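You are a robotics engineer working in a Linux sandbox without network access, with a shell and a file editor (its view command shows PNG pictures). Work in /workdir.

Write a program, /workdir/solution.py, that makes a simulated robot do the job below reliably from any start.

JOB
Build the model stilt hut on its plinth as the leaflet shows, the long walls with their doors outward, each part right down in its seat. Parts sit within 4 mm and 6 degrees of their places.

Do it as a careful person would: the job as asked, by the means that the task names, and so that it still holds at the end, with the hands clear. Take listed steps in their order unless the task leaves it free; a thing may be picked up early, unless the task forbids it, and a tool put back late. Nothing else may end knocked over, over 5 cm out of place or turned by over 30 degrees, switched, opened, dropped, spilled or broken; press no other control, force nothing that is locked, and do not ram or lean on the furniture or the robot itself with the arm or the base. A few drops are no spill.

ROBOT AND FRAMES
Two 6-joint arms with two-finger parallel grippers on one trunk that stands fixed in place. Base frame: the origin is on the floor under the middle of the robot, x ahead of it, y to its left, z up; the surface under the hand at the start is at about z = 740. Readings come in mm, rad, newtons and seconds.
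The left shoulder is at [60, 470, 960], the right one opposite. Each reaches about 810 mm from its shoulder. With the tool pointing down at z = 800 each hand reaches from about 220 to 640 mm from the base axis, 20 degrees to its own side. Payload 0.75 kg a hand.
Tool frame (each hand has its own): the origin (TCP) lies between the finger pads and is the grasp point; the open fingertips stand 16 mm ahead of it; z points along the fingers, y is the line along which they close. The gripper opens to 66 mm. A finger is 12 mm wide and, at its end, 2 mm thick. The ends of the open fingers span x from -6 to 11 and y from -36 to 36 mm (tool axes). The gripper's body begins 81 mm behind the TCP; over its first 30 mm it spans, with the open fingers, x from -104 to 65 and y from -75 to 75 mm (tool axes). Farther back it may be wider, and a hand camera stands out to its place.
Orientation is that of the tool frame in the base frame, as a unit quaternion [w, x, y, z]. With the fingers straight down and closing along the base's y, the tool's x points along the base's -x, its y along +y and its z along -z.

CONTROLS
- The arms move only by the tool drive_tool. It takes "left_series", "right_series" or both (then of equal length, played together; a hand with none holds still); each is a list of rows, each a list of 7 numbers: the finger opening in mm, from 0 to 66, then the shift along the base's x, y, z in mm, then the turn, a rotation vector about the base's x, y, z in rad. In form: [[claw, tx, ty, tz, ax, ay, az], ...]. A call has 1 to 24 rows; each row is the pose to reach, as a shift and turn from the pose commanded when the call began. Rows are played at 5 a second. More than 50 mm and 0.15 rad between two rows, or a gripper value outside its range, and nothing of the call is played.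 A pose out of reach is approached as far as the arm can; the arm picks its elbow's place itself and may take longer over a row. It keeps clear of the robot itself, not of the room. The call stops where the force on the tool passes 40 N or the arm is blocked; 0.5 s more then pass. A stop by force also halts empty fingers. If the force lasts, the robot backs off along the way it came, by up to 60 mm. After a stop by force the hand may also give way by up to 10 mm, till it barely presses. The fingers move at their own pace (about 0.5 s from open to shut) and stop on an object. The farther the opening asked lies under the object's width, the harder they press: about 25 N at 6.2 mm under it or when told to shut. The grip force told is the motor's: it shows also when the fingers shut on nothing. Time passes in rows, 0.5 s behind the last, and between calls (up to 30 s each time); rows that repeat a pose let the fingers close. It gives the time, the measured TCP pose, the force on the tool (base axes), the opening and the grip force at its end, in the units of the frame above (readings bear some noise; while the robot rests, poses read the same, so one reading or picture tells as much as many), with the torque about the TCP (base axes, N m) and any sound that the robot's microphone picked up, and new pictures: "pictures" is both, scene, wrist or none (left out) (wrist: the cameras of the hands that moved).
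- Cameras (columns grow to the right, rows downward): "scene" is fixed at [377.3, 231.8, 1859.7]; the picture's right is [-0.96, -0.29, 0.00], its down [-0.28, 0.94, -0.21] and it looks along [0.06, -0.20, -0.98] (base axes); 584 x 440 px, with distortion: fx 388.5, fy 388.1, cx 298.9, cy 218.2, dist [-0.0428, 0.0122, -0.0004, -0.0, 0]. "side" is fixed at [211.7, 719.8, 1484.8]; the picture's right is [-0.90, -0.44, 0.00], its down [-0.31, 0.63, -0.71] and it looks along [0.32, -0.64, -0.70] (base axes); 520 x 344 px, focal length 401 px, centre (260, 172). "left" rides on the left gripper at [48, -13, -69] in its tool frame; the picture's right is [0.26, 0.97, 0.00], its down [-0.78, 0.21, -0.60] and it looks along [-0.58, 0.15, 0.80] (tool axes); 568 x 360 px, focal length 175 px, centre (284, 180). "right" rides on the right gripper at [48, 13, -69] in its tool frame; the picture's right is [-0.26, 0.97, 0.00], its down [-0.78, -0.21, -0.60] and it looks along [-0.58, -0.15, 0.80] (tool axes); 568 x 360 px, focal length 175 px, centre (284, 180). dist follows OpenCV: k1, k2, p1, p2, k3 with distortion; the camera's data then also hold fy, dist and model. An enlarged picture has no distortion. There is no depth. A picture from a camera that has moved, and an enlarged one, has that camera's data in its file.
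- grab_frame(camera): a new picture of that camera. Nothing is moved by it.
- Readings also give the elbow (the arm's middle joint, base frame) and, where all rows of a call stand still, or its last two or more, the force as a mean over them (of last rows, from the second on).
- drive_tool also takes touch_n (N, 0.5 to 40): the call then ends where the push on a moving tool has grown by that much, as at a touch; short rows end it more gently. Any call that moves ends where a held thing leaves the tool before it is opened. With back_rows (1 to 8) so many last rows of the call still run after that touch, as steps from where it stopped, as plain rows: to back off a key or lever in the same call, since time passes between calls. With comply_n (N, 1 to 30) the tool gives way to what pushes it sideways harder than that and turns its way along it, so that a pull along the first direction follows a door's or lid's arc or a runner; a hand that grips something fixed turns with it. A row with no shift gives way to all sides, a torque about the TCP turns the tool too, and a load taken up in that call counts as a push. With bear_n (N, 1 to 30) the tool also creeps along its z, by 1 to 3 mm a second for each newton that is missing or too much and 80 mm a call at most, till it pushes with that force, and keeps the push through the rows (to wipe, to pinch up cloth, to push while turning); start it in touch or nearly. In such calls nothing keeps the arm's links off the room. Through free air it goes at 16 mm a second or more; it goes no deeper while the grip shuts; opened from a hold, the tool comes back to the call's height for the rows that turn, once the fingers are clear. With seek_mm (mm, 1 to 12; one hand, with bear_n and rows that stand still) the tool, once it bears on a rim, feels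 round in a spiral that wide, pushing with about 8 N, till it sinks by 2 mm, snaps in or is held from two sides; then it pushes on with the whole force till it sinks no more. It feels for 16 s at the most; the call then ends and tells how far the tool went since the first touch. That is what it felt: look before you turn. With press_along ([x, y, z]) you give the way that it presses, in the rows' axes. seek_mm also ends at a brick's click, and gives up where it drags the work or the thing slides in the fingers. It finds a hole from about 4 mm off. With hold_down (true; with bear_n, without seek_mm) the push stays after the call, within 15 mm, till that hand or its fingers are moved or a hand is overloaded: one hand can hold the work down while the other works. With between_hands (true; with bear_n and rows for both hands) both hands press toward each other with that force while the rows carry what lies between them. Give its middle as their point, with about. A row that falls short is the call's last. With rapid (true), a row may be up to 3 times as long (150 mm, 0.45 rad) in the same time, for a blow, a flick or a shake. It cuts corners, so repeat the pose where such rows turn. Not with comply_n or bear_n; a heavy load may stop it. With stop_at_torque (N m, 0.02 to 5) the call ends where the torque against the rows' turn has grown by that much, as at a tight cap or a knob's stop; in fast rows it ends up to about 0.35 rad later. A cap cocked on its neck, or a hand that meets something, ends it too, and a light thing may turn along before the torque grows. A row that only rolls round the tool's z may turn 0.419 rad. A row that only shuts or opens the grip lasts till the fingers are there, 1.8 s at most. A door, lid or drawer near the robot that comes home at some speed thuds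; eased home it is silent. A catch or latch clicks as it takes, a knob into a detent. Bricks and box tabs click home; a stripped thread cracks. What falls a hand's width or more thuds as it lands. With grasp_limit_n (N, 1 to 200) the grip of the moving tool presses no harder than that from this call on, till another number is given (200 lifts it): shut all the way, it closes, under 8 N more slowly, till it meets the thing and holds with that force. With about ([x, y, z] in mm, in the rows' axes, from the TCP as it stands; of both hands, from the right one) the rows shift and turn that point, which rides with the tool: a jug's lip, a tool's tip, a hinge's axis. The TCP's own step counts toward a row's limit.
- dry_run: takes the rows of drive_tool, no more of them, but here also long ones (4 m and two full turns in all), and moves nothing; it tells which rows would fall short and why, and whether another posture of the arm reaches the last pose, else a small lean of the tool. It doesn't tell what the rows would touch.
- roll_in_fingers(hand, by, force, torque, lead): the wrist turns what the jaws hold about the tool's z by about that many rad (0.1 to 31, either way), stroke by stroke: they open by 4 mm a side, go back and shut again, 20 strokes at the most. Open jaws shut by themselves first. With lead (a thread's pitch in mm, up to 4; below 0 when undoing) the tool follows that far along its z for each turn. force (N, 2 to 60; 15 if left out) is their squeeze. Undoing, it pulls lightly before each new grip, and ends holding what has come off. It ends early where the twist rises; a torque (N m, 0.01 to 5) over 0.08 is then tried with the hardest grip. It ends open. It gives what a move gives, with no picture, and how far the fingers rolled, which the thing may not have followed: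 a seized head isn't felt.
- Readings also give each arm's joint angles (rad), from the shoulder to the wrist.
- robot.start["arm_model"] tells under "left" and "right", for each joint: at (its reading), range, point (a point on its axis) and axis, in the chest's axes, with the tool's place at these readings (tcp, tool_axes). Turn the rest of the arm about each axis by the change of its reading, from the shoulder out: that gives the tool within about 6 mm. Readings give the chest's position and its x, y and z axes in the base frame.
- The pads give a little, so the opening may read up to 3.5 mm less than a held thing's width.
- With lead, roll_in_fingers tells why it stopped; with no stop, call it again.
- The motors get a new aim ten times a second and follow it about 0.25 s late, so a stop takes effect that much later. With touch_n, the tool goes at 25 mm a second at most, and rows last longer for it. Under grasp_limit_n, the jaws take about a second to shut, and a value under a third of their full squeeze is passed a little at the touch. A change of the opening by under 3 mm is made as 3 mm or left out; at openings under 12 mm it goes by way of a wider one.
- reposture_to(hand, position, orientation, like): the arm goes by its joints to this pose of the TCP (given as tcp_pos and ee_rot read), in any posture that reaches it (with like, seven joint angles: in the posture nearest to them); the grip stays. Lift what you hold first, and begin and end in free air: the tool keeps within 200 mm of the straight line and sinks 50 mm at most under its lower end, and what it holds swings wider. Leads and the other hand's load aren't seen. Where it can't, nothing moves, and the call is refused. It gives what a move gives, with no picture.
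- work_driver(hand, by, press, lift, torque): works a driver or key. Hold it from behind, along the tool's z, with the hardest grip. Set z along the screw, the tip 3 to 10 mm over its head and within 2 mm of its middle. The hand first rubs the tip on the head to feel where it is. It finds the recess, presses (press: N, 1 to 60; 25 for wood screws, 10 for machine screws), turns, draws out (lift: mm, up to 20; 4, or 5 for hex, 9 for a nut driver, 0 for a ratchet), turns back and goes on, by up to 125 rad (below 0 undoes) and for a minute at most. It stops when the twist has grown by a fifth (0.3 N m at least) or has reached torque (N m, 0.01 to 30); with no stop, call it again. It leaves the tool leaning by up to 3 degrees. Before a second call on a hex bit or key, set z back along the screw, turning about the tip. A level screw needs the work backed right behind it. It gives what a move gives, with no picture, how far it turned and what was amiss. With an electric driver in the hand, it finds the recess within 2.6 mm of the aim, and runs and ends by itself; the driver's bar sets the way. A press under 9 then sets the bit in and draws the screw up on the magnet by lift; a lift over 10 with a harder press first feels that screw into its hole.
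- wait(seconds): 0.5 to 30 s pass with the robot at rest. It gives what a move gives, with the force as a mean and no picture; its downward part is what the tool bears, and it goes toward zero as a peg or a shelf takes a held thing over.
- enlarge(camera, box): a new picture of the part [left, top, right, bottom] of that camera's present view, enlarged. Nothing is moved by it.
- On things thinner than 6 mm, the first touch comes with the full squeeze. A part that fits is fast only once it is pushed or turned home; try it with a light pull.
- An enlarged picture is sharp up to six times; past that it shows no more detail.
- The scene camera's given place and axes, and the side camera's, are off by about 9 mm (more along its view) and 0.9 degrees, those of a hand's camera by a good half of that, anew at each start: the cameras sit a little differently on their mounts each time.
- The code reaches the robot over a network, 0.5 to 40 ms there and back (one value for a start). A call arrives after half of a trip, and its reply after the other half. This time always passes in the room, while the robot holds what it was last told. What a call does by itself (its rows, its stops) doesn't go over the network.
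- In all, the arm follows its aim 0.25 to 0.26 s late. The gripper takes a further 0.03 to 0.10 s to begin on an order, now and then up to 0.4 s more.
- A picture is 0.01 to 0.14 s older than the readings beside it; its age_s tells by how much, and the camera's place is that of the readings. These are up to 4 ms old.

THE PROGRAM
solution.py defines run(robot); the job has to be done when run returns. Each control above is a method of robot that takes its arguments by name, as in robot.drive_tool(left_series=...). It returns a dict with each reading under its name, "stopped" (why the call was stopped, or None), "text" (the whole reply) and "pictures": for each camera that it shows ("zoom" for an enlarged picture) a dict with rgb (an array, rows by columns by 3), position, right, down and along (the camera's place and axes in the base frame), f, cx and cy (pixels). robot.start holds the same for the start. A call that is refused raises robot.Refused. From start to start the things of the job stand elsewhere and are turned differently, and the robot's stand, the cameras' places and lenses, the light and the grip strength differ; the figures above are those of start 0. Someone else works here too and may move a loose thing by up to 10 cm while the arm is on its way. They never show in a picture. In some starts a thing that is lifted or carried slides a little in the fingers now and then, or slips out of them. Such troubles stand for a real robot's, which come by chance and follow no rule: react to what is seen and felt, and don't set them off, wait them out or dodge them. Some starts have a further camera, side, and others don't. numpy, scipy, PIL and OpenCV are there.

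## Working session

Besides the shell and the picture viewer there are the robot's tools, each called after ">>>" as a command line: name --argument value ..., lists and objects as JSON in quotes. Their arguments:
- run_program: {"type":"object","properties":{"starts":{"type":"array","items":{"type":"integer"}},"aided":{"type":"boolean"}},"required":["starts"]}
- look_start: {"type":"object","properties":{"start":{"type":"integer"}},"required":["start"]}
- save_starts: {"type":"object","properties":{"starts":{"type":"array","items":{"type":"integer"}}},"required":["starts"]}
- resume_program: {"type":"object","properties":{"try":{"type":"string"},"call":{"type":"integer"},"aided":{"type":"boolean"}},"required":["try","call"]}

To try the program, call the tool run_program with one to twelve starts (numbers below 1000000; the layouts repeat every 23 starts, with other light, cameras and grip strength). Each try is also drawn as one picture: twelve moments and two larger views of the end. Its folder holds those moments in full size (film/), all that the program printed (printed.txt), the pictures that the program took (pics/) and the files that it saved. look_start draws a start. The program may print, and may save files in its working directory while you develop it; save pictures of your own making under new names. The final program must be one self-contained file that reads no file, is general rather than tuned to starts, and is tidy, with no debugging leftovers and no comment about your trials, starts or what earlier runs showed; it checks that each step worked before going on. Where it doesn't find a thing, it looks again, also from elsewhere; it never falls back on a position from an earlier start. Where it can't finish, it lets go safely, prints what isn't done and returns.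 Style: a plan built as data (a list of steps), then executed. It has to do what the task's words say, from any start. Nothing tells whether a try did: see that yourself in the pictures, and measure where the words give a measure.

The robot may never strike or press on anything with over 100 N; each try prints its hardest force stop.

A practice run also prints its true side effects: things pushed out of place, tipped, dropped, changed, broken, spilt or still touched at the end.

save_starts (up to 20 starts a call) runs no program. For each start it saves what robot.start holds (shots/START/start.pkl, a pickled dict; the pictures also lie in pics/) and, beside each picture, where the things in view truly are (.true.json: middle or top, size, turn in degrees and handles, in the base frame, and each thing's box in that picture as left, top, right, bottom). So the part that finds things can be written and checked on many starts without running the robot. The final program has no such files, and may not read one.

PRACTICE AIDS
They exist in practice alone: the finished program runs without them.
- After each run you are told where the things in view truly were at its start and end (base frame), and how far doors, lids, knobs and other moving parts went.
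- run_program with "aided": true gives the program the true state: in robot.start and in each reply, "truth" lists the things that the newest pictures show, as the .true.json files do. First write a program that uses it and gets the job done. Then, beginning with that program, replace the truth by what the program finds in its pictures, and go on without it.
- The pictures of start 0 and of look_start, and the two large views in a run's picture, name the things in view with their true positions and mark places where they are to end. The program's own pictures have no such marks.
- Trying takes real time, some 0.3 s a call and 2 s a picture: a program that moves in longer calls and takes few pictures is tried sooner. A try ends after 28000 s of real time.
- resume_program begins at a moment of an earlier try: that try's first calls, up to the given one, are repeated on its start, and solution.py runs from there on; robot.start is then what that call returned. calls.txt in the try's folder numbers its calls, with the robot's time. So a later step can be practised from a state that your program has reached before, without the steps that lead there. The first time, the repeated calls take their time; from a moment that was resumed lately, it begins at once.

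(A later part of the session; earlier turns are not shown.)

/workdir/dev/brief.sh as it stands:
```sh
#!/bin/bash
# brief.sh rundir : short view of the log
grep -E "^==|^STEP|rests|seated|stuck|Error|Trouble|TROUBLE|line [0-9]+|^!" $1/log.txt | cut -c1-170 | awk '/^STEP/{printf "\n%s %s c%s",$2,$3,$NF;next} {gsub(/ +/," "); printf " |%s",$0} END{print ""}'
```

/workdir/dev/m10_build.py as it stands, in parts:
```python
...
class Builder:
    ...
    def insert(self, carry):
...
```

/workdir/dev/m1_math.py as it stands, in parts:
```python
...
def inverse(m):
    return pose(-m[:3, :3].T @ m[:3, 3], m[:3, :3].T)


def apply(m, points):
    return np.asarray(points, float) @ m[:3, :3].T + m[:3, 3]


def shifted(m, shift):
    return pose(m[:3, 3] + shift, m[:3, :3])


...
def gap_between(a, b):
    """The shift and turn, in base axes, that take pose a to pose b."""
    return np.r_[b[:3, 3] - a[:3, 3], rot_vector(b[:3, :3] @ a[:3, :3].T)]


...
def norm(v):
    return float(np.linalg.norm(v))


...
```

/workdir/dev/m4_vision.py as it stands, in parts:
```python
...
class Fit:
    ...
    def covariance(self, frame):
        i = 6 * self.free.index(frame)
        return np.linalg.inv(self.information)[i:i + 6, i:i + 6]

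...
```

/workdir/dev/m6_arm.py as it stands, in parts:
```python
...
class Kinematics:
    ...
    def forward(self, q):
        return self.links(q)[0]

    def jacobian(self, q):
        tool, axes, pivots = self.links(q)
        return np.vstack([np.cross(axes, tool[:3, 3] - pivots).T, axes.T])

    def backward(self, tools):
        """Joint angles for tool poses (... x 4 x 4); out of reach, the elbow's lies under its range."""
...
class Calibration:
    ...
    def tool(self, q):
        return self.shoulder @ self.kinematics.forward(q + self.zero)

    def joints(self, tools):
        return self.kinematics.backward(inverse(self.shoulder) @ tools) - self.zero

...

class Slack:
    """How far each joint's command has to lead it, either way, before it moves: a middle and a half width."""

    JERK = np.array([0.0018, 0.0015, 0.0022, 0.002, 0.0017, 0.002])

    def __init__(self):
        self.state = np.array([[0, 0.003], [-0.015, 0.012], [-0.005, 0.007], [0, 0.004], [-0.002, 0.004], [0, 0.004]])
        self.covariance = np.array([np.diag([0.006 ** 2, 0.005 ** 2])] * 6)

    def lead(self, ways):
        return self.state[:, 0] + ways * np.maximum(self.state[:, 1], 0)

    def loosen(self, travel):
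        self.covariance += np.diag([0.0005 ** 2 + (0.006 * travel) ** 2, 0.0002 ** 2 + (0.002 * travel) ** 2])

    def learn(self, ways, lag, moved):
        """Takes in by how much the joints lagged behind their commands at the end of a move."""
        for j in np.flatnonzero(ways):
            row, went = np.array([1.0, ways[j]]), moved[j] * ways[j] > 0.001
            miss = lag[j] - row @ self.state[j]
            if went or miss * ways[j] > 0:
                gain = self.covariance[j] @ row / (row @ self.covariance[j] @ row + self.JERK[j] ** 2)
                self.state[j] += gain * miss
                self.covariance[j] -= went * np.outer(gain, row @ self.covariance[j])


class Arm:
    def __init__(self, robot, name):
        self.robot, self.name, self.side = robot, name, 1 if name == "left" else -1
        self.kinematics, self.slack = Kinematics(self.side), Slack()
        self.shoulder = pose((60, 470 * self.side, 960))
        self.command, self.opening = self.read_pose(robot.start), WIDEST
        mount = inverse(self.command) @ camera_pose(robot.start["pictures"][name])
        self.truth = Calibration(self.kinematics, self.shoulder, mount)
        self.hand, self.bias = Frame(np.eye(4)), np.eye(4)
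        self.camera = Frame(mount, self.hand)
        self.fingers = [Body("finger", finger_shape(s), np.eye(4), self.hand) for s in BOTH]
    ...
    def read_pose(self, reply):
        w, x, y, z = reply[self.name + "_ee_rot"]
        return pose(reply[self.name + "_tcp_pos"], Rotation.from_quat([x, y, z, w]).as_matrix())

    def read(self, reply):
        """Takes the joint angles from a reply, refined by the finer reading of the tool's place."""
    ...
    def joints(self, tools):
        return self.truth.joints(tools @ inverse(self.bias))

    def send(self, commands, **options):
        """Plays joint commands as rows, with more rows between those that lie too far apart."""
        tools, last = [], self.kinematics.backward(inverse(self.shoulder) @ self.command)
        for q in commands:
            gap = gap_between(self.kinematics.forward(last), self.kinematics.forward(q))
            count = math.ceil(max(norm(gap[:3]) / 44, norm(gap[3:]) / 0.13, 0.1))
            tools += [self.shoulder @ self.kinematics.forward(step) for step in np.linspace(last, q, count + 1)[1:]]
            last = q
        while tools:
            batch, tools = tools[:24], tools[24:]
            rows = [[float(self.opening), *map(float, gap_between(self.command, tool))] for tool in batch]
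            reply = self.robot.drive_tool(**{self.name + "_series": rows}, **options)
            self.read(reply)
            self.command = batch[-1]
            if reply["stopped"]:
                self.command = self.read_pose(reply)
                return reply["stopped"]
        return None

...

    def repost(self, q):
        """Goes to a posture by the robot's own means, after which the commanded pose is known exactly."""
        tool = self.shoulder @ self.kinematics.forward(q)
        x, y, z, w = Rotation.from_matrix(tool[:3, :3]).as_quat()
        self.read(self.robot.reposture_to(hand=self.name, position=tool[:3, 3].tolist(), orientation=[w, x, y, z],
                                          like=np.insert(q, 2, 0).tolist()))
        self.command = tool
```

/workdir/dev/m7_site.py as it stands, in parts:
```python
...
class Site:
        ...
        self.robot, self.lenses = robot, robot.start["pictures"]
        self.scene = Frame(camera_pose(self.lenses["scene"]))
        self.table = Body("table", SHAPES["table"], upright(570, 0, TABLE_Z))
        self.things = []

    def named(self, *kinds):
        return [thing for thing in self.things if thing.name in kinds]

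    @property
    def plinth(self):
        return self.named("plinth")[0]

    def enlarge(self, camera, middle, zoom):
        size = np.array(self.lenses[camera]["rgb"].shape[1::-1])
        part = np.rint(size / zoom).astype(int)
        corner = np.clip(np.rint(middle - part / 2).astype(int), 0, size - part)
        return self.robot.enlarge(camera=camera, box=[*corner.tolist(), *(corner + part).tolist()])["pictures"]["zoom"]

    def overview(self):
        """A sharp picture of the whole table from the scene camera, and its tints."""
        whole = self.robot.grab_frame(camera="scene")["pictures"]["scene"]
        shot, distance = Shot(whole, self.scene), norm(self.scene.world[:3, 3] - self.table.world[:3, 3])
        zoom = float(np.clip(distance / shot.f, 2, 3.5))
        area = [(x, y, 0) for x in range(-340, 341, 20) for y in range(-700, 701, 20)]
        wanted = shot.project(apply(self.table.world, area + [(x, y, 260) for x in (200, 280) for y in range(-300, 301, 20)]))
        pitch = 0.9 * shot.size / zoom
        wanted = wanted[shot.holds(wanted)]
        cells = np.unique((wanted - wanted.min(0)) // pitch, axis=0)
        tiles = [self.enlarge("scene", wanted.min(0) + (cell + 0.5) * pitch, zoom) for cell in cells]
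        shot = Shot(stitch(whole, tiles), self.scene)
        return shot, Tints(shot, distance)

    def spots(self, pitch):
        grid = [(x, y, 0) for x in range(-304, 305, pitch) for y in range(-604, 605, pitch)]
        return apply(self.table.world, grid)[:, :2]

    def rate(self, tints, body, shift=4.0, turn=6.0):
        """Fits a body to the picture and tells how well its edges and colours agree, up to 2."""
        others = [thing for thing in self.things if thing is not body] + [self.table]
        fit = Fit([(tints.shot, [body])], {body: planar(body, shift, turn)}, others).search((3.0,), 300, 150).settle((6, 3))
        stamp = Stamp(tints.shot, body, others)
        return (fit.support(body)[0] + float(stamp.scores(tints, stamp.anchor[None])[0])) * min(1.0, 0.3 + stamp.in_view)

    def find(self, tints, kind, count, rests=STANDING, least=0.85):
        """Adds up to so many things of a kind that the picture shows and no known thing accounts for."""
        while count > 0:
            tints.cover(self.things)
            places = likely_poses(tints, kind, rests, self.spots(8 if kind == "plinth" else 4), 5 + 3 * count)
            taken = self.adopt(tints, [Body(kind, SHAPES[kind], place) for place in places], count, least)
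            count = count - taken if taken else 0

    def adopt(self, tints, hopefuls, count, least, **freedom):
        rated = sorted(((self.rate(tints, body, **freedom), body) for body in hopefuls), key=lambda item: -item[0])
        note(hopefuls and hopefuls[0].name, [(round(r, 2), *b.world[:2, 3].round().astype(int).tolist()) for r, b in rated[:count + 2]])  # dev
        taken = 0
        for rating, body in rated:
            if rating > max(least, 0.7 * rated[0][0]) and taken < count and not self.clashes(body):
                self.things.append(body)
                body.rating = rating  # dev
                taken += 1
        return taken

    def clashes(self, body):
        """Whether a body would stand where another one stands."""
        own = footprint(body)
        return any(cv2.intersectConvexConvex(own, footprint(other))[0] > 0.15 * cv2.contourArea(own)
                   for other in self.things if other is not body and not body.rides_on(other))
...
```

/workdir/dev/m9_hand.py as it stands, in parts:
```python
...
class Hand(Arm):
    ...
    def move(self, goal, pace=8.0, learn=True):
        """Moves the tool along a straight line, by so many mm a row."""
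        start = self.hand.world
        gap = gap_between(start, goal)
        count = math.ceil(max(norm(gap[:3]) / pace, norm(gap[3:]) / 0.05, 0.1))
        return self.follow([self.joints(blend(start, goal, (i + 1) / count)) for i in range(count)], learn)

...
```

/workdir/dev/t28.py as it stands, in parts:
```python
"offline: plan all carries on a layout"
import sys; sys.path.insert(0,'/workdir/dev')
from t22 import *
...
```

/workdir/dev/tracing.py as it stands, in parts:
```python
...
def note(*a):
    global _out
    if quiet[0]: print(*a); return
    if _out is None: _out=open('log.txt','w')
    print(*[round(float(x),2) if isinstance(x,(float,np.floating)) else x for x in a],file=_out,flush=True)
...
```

```bash
cd /workdir; python3 - <<'EOF'
p='dev/m6_arm.py'; s=open(p).read()
a=s.index('class Slack:'); b=s.index('class Arm:')
s=s[:a]+'''class Slack:
    """How far each joint's command has to lead it, either way, before it moves: six middles and six half widths."""

    JERK = np.array([0.0018, 0.0013, 0.0018, 0.0016, 0.0014, 0.0018])

    def __init__(self):
        self.state = np.array([0, -0.015, -0.005, 0, -0.002, 0, 0.003, 0.012, 0.007, 0.003, 0.004, 0.003])
        self.covariance = np.diag([0.006 ** 2] * 6 + [0.003 ** 2] * 6)

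    def lead(self, ways):
        return self.state[:6] + ways * np.maximum(self.state[6:], 0.001)

    def leads(self, ways, present):
        """The leads that move joints these ways; the others keep their present ones, short of moving."""
        return np.where(ways, self.lead(ways), np.clip(present, self.lead(-0.85), self.lead(0.85)))

    def loosen(self, jacobian, change):
        """Grows the doubt with a change of the commands: loads vary, and the point that the motors aim at wanders."""
        aim, turn = np.linalg.inv(jacobian)[:, :3], norm(change[:5])
        self.covariance[:6, :6] += aim @ aim.T * min(0.045 * norm(jacobian[:3] @ change), 2.0)
        self.covariance += np.diag([0.0003 ** 2 + (0.005 * turn) ** 2] * 6 + [0.0001 ** 2 + (0.0015 * turn) ** 2] * 6)

    def learn(self, ways, lag, moved):
        """Takes in by how much the joints lagged behind their commands at the end of a move."""
        went = abs(moved) > 0.0013
        ways = np.where(went, np.sign(moved), ways)
        for j in sorted(np.flatnonzero(ways), key=lambda j: not went[j]):
            row = np.eye(12)[j] + ways[j] * np.eye(12)[6 + j]
            miss = lag[j] - row @ self.state
            if went[j] or miss * ways[j] > 0:
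                gain = self.covariance @ row / (row @ self.covariance @ row + self.JERK[j] ** 2)
                self.state += gain * miss
                self.covariance -= went[j] * np.outer(gain, row @ self.covariance)


'''+s[b:]
a=s.index('    def send(self'); b=s.index('    def repost(self')
s=s[:a]+'''    @property
    def commanded(self):
        return self.kinematics.backward(inverse(self.shoulder) @ self.command)

    def send(self, commands, **options):
        """Plays joint commands as rows, with more rows between those that lie too far apart."""
        tools, last = [], self.commanded
        self.slack.loosen(self.kinematics.jacobian(commands[-1]), commands[-1] - last)
        for q in commands:
            gap = gap_between(self.kinematics.forward(last), self.kinematics.forward(q))
            count = math.ceil(max(norm(gap[:3]) / 44, norm(gap[3:]) / 0.13, 0.1))
            tools += [self.shoulder @ self.kinematics.forward(step) for step in np.linspace(last, q, count + 1)[1:]]
            last = q
        while tools:
            batch, tools = tools[:24], tools[24:]
            rows = [[float(self.opening), *map(float, gap_between(self.command, tool))] for tool in batch]
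            reply = self.robot.drive_tool(**{self.name + "_series": rows}, **options)
            self.read(reply)
            self.command = batch[-1]
            if reply["stopped"]:
                self.command = self.read_pose(reply)
                return reply["stopped"]
        return None

    def follow(self, path, learn=True, hold=0):
        """Moves through joint angles, each joint's command leading it by its slack."""
        start, at, ways, present, commands = self.q, self.q, np.zeros(6), self.commanded - self.q, []
        for q in path:
            moving = abs(q - at) > 0.0007
            ways, at = np.where(moving, np.sign(q - at), ways), np.where(moving, q, at)
            commands.append(q + self.slack.leads(ways, present))
        stopped = self.send(commands + [commands[-1]] * hold)
        if learn and not stopped:
            self.slack.learn(ways, commands[-1] - self.q, self.q - start if len(path) < 5 else ways)
        return stopped

    def creep(self, goal, point, care, learn=True):
        """One short step toward a pose, by only those joints whose jerk costs less than it gains; care weighs the misses."""
        now, slope = self.hand.world, self.kinematics.jacobian(self.q + self.truth.zero)
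        slope[:3] += np.cross(slope[3:].T, now[:3, :3] @ point).T
        miss = np.r_[apply(goal, point) - apply(now, point), gap_between(now, goal)[3:]] * care
        slope, present, options = slope * care[:, None], self.commanded - self.q, []
        for used in itertools.product((0, 1), repeat=6):
            step = np.linalg.lstsq(slope * used, miss, rcond=None)[0] * used
            crossing = self.slack.leads(np.sign(step), present) - present
            jerks = used * (np.square(self.slack.JERK) + np.square(0.2 * crossing))
            options.append((np.square(miss - slope @ step).sum() + np.square(slope).sum(0) @ jerks, step))
        step = min(options, key=lambda option: option[0])[1]
        return self.follow([self.q + step], learn) if step.any() else None

'''+s[b:]
open(p,'w').write(s)
EOF
cat > solution.py <<'EOF'
import sys; sys.path.insert(0,'/workdir/dev')
from m10_build import *
import pickle, kin0
def run(robot):
    b=Builder(robot); 
    for h in b.hands: h.repost(h.joints(h.parking))
    a=b.hands[0]; rng=np.random.default_rng(0); res=[]
    care=1/np.array([.4,.4,1.2,.8*DEG,.8*DEG,.7*DEG])
    for P in (kin0.tool([430,300,900],-20,0),kin0.tool([520,50,900],0,35),kin0.tool([470,-10,900],-90,35,180),kin0.tool([540,20,900],-45,45)):
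        foot=P[:3,:3].T@np.array([0,0,-35.])
        q=a.truth.joints(shifted(P,(0,0,25))); a.follow(list(np.linspace(a.q,q,30)[1:]))
        for it in range(6):
            M=shifted(P,np.r_[rng.normal(size=2)*3,0])
            a.follow([a.joints(shifted(M,(0,0,h))) for h in (10,20,30,30,25,20,15)])
            d=[]
            for h in (11,8,5.5,3.5,1.5,-1,-4):
                M2=shifted(M,(0,0,h)); a.creep(M2,foot,care); d.append(apply(a.hand.world,foot)-apply(M2,foot))
            note(*d,gap_between(M,a.hand.world)[3:]/DEG); res.append(np.vstack(d+[gap_between(M,a.hand.world)[3:]/DEG]))
        note(a.slack.state*1e3)
    print(np.sqrt(np.mean(np.square(res),0)).round(2).tolist())
EOF
```

```text
(no output)
```

>>> run_program --starts '[7]'

```text
start 7: the program ran to its end; ended at 205 s after 202 calls; force stops 0; side effects: none; picture: runs/028_start7/film.png
truly, at the start (base frame, mm): hut plinth middle [492.0, 90.0, 755.0], turned -88.0 degrees; dark stilt middle [339.0, 299.0, 782.0], turned -91.0 degrees; dark stilt middle [338.0, 253.0, 782.0], turned -91.0 degrees; dark stilt middle [337.0, 207.0, 782.0], turned -91.0 degrees; dark stilt middle [336.0, 161.0, 782.0], turned -91.0 degrees; dark beam middle [435.0, 254.0, 754.0], turned -90.0 degrees; deck board middle [613.0, 409.0, 747.0], turned -161.0 degrees; long wall middle [322.0, -176.0, 768.0], turned 96.0 degrees; white end wall middle [452.0, -69.0, 764.0], turned -107.0 degrees; roof half middle [540.0, -147.0, 762.0], turned -83.0 degrees; white railing middle [346.0, -4.0, 756.0], turned 0.0 degrees; dark beam middle [454.0, 306.0, 754.0], turned -103.0 degrees; deck board middle [369.0, 484.0, 747.0], turned 88.0 degrees; long wall middle [277.0, -24.0, 768.0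], turned -81.0 degrees; white end wall middle [427.0, -120.0, 764.0], turned -103.0 degrees; roof half middle [559.0, -257.0, 762.0], turned -162.0 degrees
truly, at the end (base frame, mm): hut plinth middle [492.0, 90.0, 755.0], turned -88.0 degrees; dark stilt middle [339.0, 299.0, 782.0], turned -91.0 degrees; dark stilt middle [338.0, 253.0, 782.0], turned -91.0 degrees; dark stilt middle [337.0, 207.0, 782.0], turned -91.0 degrees; dark stilt middle [336.0, 161.0, 782.0], turned -91.0 degrees; dark beam middle [435.0, 254.0, 754.0], turned -90.0 degrees; deck board middle [613.0, 409.0, 747.0], turned -161.0 degrees; long wall middle [322.0, -176.0, 768.0], turned 96.0 degrees; white end wall middle [452.0, -69.0, 764.0], turned -107.0 degrees; roof half middle [540.0, -147.0, 762.0], turned -83.0 degrees; white railing middle [346.0, -4.0, 756.0], turned 0.0 degrees; dark beam middle [454.0, 306.0, 754.0], turned -103.0 degrees; deck board middle [369.0, 484.0, 747.0], turned 88.0 degrees; long wall middle [277.0, -24.0, 768.0], turned -81.0 degrees; white end wall middle [427.0, -120.0, 764.0], turned -103.0 degrees; roof half middle [559.0, -257.0, 762.0], turned -162.0 degrees
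[[0.75, 0.68, 1.27], [0.61, 0.53, 0.93], [0.71, 0.55, 1.75], [0.7, 0.52, 0.81], [0.77, 0.59, 1.0], [0.54, 0.7, 1.48], [0.52, 0.56, 1.12], [0.71, 0.83, 0.3]]
```

```bash
cd /workdir; cat runs/028_start7/log.txt
```

```text
[-0.09  0.74 -0.06] [ 0.    0.29 -0.84] [0.51 0.05 1.53] [-0.45  0.47 -0.38] [-0.88  0.53 -0.88] [-0.29  0.2   1.35] [ 1.16 -0.39  2.11] [ 0.82  0.54 -0.02]
[-1.6  -0.3  -3.07] [-0.91  0.21  0.01] [-0.13 -0.12  0.8 ] [ 0.21 -0.35  0.62] [-1.32  0.37 -1.52] [-0.99  0.35 -0.41] [ 0.59 -0.5   0.12] [0.51 0.47 0.09]
[ 0.27  0.71 -1.19] [ 0.17  0.78 -0.09] [0.46 0.39 0.24] [0.37 0.34 0.91] [0.12 0.02 0.28] [ 0.3  -0.48  0.93] [-0.17 -0.12 -1.35] [0.49 1.46 0.02]
[-0.52 -0.45 -1.05] [ 0.68 -0.31  0.97] [-0.31  0.23 -1.69] [ 0.65 -0.22  0.12] [ 1.05 -0.7   1.95] [-0.36 -0.07 -0.3 ] [ 0.7  -0.49  0.99] [0.39 1.29 0.07]
[ 0.37 -0.39  0.39] [-0.4  -0.03 -0.47] [-0.59  0.21 -0.76] [ 0.35 -0.11  0.07] [ 1.08 -0.48  1.39] [ 0.4  -0.21  0.85] [ 0.79 -0.24 -0.67] [ 0.52  1.02 -0.1 ]
[-0.03  0.35 -0.2 ] [-0.11  0.13 -0.33] [-0.12 -0.05  0.79] [-0.35  0.02  0.21] [ 0.31 -0.54  0.1 ] [ 0.13 -0.32  0.58] [-0.42  0.3   0.47] [ 0.54  1.45 -0.05]
[  0.69 -13.75  -9.64  -0.15  -1.85   0.35   0.05  11.98   4.51   2.5   -0.14   0.3 ]
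[-0.03  0.12 -0.4 ] [-0.16 -0.05  1.63] [-0.53  0.45 -0.32] [-0.01 -0.79  0.8 ] [0.71 0.39 0.89] [ 0.12  0.91 -1.21] [-0.38 -0.6   0.71] [ 0.84 -0.    0.14]
[ 0.88 -1.18  0.93] [ 0.45 -0.31  0.41] [-0.26 -0.16  0.49] [-0.55  0.33 -0.39] [-0.64  0.65 -0.38] [ 0.08 -0.04  1.26] [-0.04  0.05 -0.21] [1.15 0.55 0.66]
[-0.26  0.42 -1.68] [-0.29  0.32  0.51] [ 0.51 -0.63  1.89] [ 0.09 -0.29  0.41] [-0.25 -1.14  1.02] [-0.38  0.22 -2.89] [-0.15  0.23 -0.19] [0.49 0.44 0.29]
[ 0.01 -0.01  0.39] [ 0.57  1.44 -0.11] [ 0.18 -0.06 -0.17] [ 0.24 -0.8   1.23] [-0.63 -0.36  0.29] [-0.53  0.66 -2.81] [-0.41  0.61 -0.08] [0.77 0.99 0.39]
[-1.09  1.52 -0.72] [-0.2   0.64 -0.8 ] [ 0.42 -0.88 -0.07] [ 0.53 -1.25  1.49] [-0.16 -0.29  0.7 ] [-0.44  0.71 -1.5 ] [ 0.62 -1.17  1.48] [-0.1   0.52  0.27]
[-0.67  0.72 -1.  ] [-0.07  0.02 -1.38] [-0.07  0.03  0.5 ] [ 0.56 -0.51  1.  ] [ 0.11 -0.7  -0.49] [-0.43 -0.07 -1.39] [-0.07  0.1  -1.41] [0.83 0.48 0.48]
[ -0.45 -17.81  -9.83  -6.32  -0.72   2.57   1.07  11.65   3.18   0.97   0.76   0.94]
[-1.98  0.67 -0.89] [-1.19 -0.05 -1.92] [ 0.61 -0.    1.28] [ 1.22 -0.06  0.2 ] [ 0.8  -0.04 -0.19] [-0.07 -1.01 -1.22] [-0.18 -0.92 -0.48] [ 0.31  1.08 -0.16]
[ 0.24 -0.83  0.28] [ 0.69 -0.86 -0.22] [-1.54  1.58 -3.65] [ 0.6   0.08 -0.43] [ 0.31 -0.93  1.1 ] [ 0.82  0.84 -2.09] [-0.21 -0.04 -1.61] [ 0.85  0.44 -0.07]
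[-0.27  0.56  0.57] [-0.45  0.54 -0.82] [-0.8   0.82 -2.43] [-0.65  0.76 -0.54] [-0.16  0.43 -1.4 ] [ 1.15 -0.79  0.59] [ 1.   -0.42  0.58] [ 0.28  0.07 -0.02]
[-0.64  0.28 -1.32] [-0.58  0.38 -0.73] [-0.57  0.76 -0.5 ] [ 1.31 -0.29  1.89] [ 0.09 -0.72 -0.2 ] [-0.9   0.44 -1.41] [-0.44  1.18 -0.89] [ 0.37  1.4  -0.45]
[-0.31  1.47 -3.67] [ 0.26  0.54 -0.23] [1.46 0.03 3.17] [ 1.01  0.43 -0.41] [-0.46  0.71 -1.52] [ 0.51  1.25 -0.11] [-0.95  0.65 -1.61] [-0.33  1.12 -0.31]
[0.7  0.05 0.28] [ 0.96 -0.27  1.4 ] [-0.39  0.14 -3.03] [-0.16 -0.04 -1.01] [ 0.5  -0.34  1.07] [-0.13 -0.2   0.31] [ 0.06  0.54 -0.14] [ 0.5   1.11 -0.2 ]
[ -1.77 -23.74  -4.81   3.69  -4.2   -4.54   0.7   16.02   2.82   1.32  -1.39   0.34]
[-0.61 -0.18 -0.68] [-0.77 -0.15  0.81] [-0.21 -0.72  0.99] [-1.3  -0.59 -0.77] [-1.57 -0.63 -0.2 ] [ 0.02 -1.48  1.5 ] [ 0.53  0.39 -1.97] [1.39 0.05 0.59]
[-0.74  0.1  -0.53] [-0.64  0.08 -1.28] [-0.7   0.34 -3.53] [-0.61  0.35 -1.52] [ 0.41 -0.28  1.19] [ 0.44 -0.23 -0.91] [-0.16  0.26 -0.88] [0.82 0.43 0.04]
[ 0.26 -0.11  1.49] [-0.27  0.46  1.64] [-0.28  0.   -0.33] [-0.18  0.    0.38] [-0.49  0.4  -0.73] [ 0.1  -0.18  1.28] [ 0.43 -0.31  0.81] [ 0.94 -0.    0.01]
[-1.05 -0.92 -1.21] [0.75 0.74 0.83] [ 0.11 -0.42  1.08] [ 0.39  0.37 -0.5 ] [-0.28 -0.39 -0.48] [-0.84  1.07 -2.88] [ 0.09  0.43 -0.71] [1.2  0.56 0.46]
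[ 0.65  0.2  -0.62] [-1.2   0.26 -0.81] [-1.87  0.45 -2.6 ] [1.24 0.68 0.21] [-0.05 -0.92  0.07] [ 0.1  -1.18  0.5 ] [-0.42  0.95 -2.11] [0.47 0.24 0.11]
[ 0.59  0.75 -0.01] [0.53 0.92 0.04] [ 0.25  0.91 -0.82] [ 1.05  0.82 -0.29] [1.95 0.74 1.82] [ 0.88 -0.59  1.83] [-0.15 -0.29  0.7 ] [-0.14  0.78 -0.38]
[ -1.45 -22.02  -7.59   7.83  -5.52  -6.59   1.12  16.59   2.72   0.19  -0.65   0.04]
```

```bash
cd /workdir; bash dev/brief.sh runs/021_start7 | head -12; grep -n -E "^==|#[0-9]+|align|seated|rests" runs/021_start7/log.txt | sed -n 15,75p | cut -c1-170
```

```text
0 survey c0
1 calibrate c11
2 calibrate c28
3 stilt c46 |== back right stilt left cost 1.96 lift 0.0 tilt 23.0 at [-0.91 0.91 59.6 ] t 57.2 | rests -1.31 | seated [ 0.55 -0.03 -1.55 0.63 0.86 0.07]
4 stilt c96 |== back left stilt left cost 1.54 lift 0.0 tilt 12.0 at [ 0.25 -0.15 59.18] t 137.3 | rests 15.81 | stuck at [ 2.81 0.45 16.13 0.97 -0.88 -0.01] | rests -1.37 | seated [ 0.51 0.56 -1.3 0.15 0.51 0.1 ]
5 stilt c163 |== front right stilt left cost 1.46 lift 0.0 tilt 12.0 at [ 0.28 -0.08 59.18] t 189.7 | rests -0.71 | seated [ 0.34 0.52 -0.94 0.11 0.11 -0.04]
6 stilt c198 |== front left stilt left cost 1.22 lift 0.0 tilt 0.0 at [-1. -1.73 58. ] t 225.0 | rests 16.43 | stuck at [ 0.98 -0.56 16.83 0.1 1.55 -0.22] | rests 16.49 | stuck at [ 0.66 0.26 16.28 1.25 0.48 -0.39] | rests 12.94 | seated [ 1.25 0.43 -0.6 -1.15 0.61 -0.01]
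7 beam c257 |== right beam left cost 1.27 lift 0.0 tilt 23.0 at [ 0. -4.97 16.96] t 268.8 | rests 0.2 | seated [-0.1 0.58 0.12 0.17 -0.8 0.18]
8 beam c303 |== left beam left cost 0.78 lift 0.0 tilt 12.0 at [ 0. -3.62 17.4 ] t 314.1 | rests 10.38 | stuck at [ 3.49 -2.04 10.51 -0.51 -0.87 0. ] | rests -0.4 | seated [ 1.13 -2.3 -5.84 9.42 -1.51 0.65]
9 deck c371 |== back deck board left cost 1.87 lift 0.0 tilt 23.0 at [15.57 0. 16.96] t 369.7 | rests 7.06 | seated [-1.24 1.42 5.94 0.15 -7.5 1.88]
10 deck c420 |== front deck board left cost 4.55 lift 11.0 tilt 12.0 at [32.09 0. 18.38] t 415.2 | rests 13.39 | stuck at [ 1.62 -0.04 14.71 1.9 -0.96 0.58] | rests 14.49 | stuck at [ 1.83 -1.62 13.46 0.04 0.31 0.25] | rests 13.48 | stuck at [ 1.75 -1.6 13.42 1.26 -0.72 0.51] | rests 11.55 | seated [ 0.32 -0.4 -5.05 -0.66 1.78 0.75]
40:  #15 room t68
43:== back right stilt  left cost 1.96 lift 0.0 tilt 23.0 at [-0.91  0.91 59.6 ] t 57.2
44:  #16 look t74
48:  #17 look t76
55:  #18 look t84
57:  align [-3.34  0.25 27.22 -0.03  1.3   0.38] in hand [-0.61  0.19 -0.66 -0.44  0.53  0.39]
61:  #19 look t87
63:  align [-1.85  0.08 20.25  0.22  0.26  0.06] in hand [-0.65  0.21 -0.71 -0.45  0.51  0.39]
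67:  #20 look t89
69:  align [ 0.86  0.43 20.43 -0.09 -0.11 -0.05] in hand [-0.64  0.19 -0.72 -0.45  0.51  0.39]
73:  #21 look t91
75:  align [ 0.7   0.42 22.25  0.07  0.07 -0.04] in hand [-0.57  0.16 -0.71 -0.43  0.49  0.4 ]
79:  #22 look t94
81:  align [-0.12  0.26 19.35 -0.04  0.09  0.28] in hand [-0.58  0.18 -0.72 -0.4   0.49  0.4 ]
89:  rests -1.31
90:  #23 look t101
92:  seated [ 0.55 -0.03 -1.55  0.63  0.86  0.07]
94:== back left stilt  left cost 1.54 lift 0.0 tilt 12.0 at [ 0.25 -0.15 59.18] t 137.3
95:  #24 look t105
100:  #25 look t107
105:  #26 look t114
107:  align [-4.98  1.03 25.55  0.17  4.25  0.56] in hand [-1.37 -0.38 -2.42 -0.3   3.78  0.55]
111:  #27 look t117
113:  align [ 0.18 -0.52 21.7   0.01 -0.12  0.01] in hand [-1.32 -0.39 -2.39 -0.3   3.8   0.55]
118:  rests 15.81
119:  #28 look t121
122:  #29 look t122
124:  align [-1.43  2.42 23.91  0.   -0.45 -0.26] in hand [-0.53  0.37 -1.54  0.62  2.47  0.25]
128:  #30 look t125
130:  align [ 0.59 -0.95 21.61 -0.03 -0.05 -0.1 ] in hand [-0.51  0.37 -1.52  0.62  2.47  0.25]
134:  #31 look t127
136:  align [ 2.62  1.23 21.32  0.03 -0.1   0.3 ] in hand [-0.5   0.35 -1.52  0.6   2.46  0.25]
140:  #32 look t129
142:  align [ 1.11  0.11 20.38  0.05 -0.08 -0.4 ] in hand [-0.52  0.35 -1.52  0.61  2.44  0.25]
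146:  #33 look t131
148:  align [-1.23  1.05 18.06 -0.21  0.22  0.04] in hand [-0.69  0.39 -1.58  0.64  2.48  0.26]
161:  rests -1.37
162:  #34 look t143
164:  seated [ 0.51  0.56 -1.3   0.15  0.51  0.1 ]
166:== front right stilt  left cost 1.46 lift 0.0 tilt 12.0 at [ 0.28 -0.08 59.18] t 189.7
167:  #35 look t146
171:  #36 look t148
176:  #37 look t157
178:  align [-2.83 -0.15 27.75  0.72  1.3   0.12] in hand [ 0.18  0.14 -0.65 -0.01  0.95  0.45]
182:  #38 look t160
184:  align [-0.55 -0.02 20.72  0.03  0.24  0.1 ] in hand [ 0.24  0.1  -0.64 -0.04  0.92  0.45]
194:  rests -0.71
195:  #39 look t170
197:  seated [ 0.34  0.52 -0.94  0.11  0.11 -0.04]
199:== front left stilt  left cost 1.22 lift 0.0 tilt 0.0 at [-1.   -1.73 58.  ] t 225.0
200:  #40 look t172
203:  #41 look t174
208:  #42 look t182
210:  align [ 1.7   3.31 29.42  3.22 -2.2  -0.44] in hand [ 1.19  3.19 -0.92  3.37 -0.95 -0.66]
214:  #43 look t184
216:  align [ 0.12 -1.97 21.38 -0.01 -0.07 -0.23] in hand [ 1.15  3.16 -0.9   3.36 -0.87 -0.66]
220:  #44 look t187
222:  align [-0.49 -0.01 19.63  0.03  0.08  0.15] in hand [ 1.21  3.21 -0.89  3.38 -0.91 -0.66]
226:  rests 16.43
227:  #45 look t190
230:  #46 look t192
```

```bash
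cd /workdir; F=runs/021_start7/fits; python3 mont.py v/a.png 1 1.0 $F/018_look.jpg $F/026_look.jpg $F/042_look.jpg; cat mont.py
```

```text
import sys,glob
from PIL import Image, ImageDraw
def mont(files,out,cols=3,scale=1.0):
    ims=[Image.open(f).convert('RGB') for f in files]
    w=int(max(i.width for i in ims)*scale);h=int(max(i.height for i in ims)*scale)
    rows=(len(ims)+cols-1)//cols
    W=Image.new('RGB',(w*cols,h*rows))
    for k,(i,f) in enumerate(zip(ims,files)):
        if scale!=1: i=i.resize((int(i.width*scale),int(i.height*scale)),Image.LANCZOS)
        ImageDraw.Draw(i).text((3,3),f.split('/')[-1][:-4],fill=(255,0,255))
        W.paste(i,((k%cols)*w,(k//cols)*h))
    W.save(out)
if __name__=='__main__':
    mont(sys.argv[4:],sys.argv[1],int(sys.argv[2]),float(sys.argv[3]))
```

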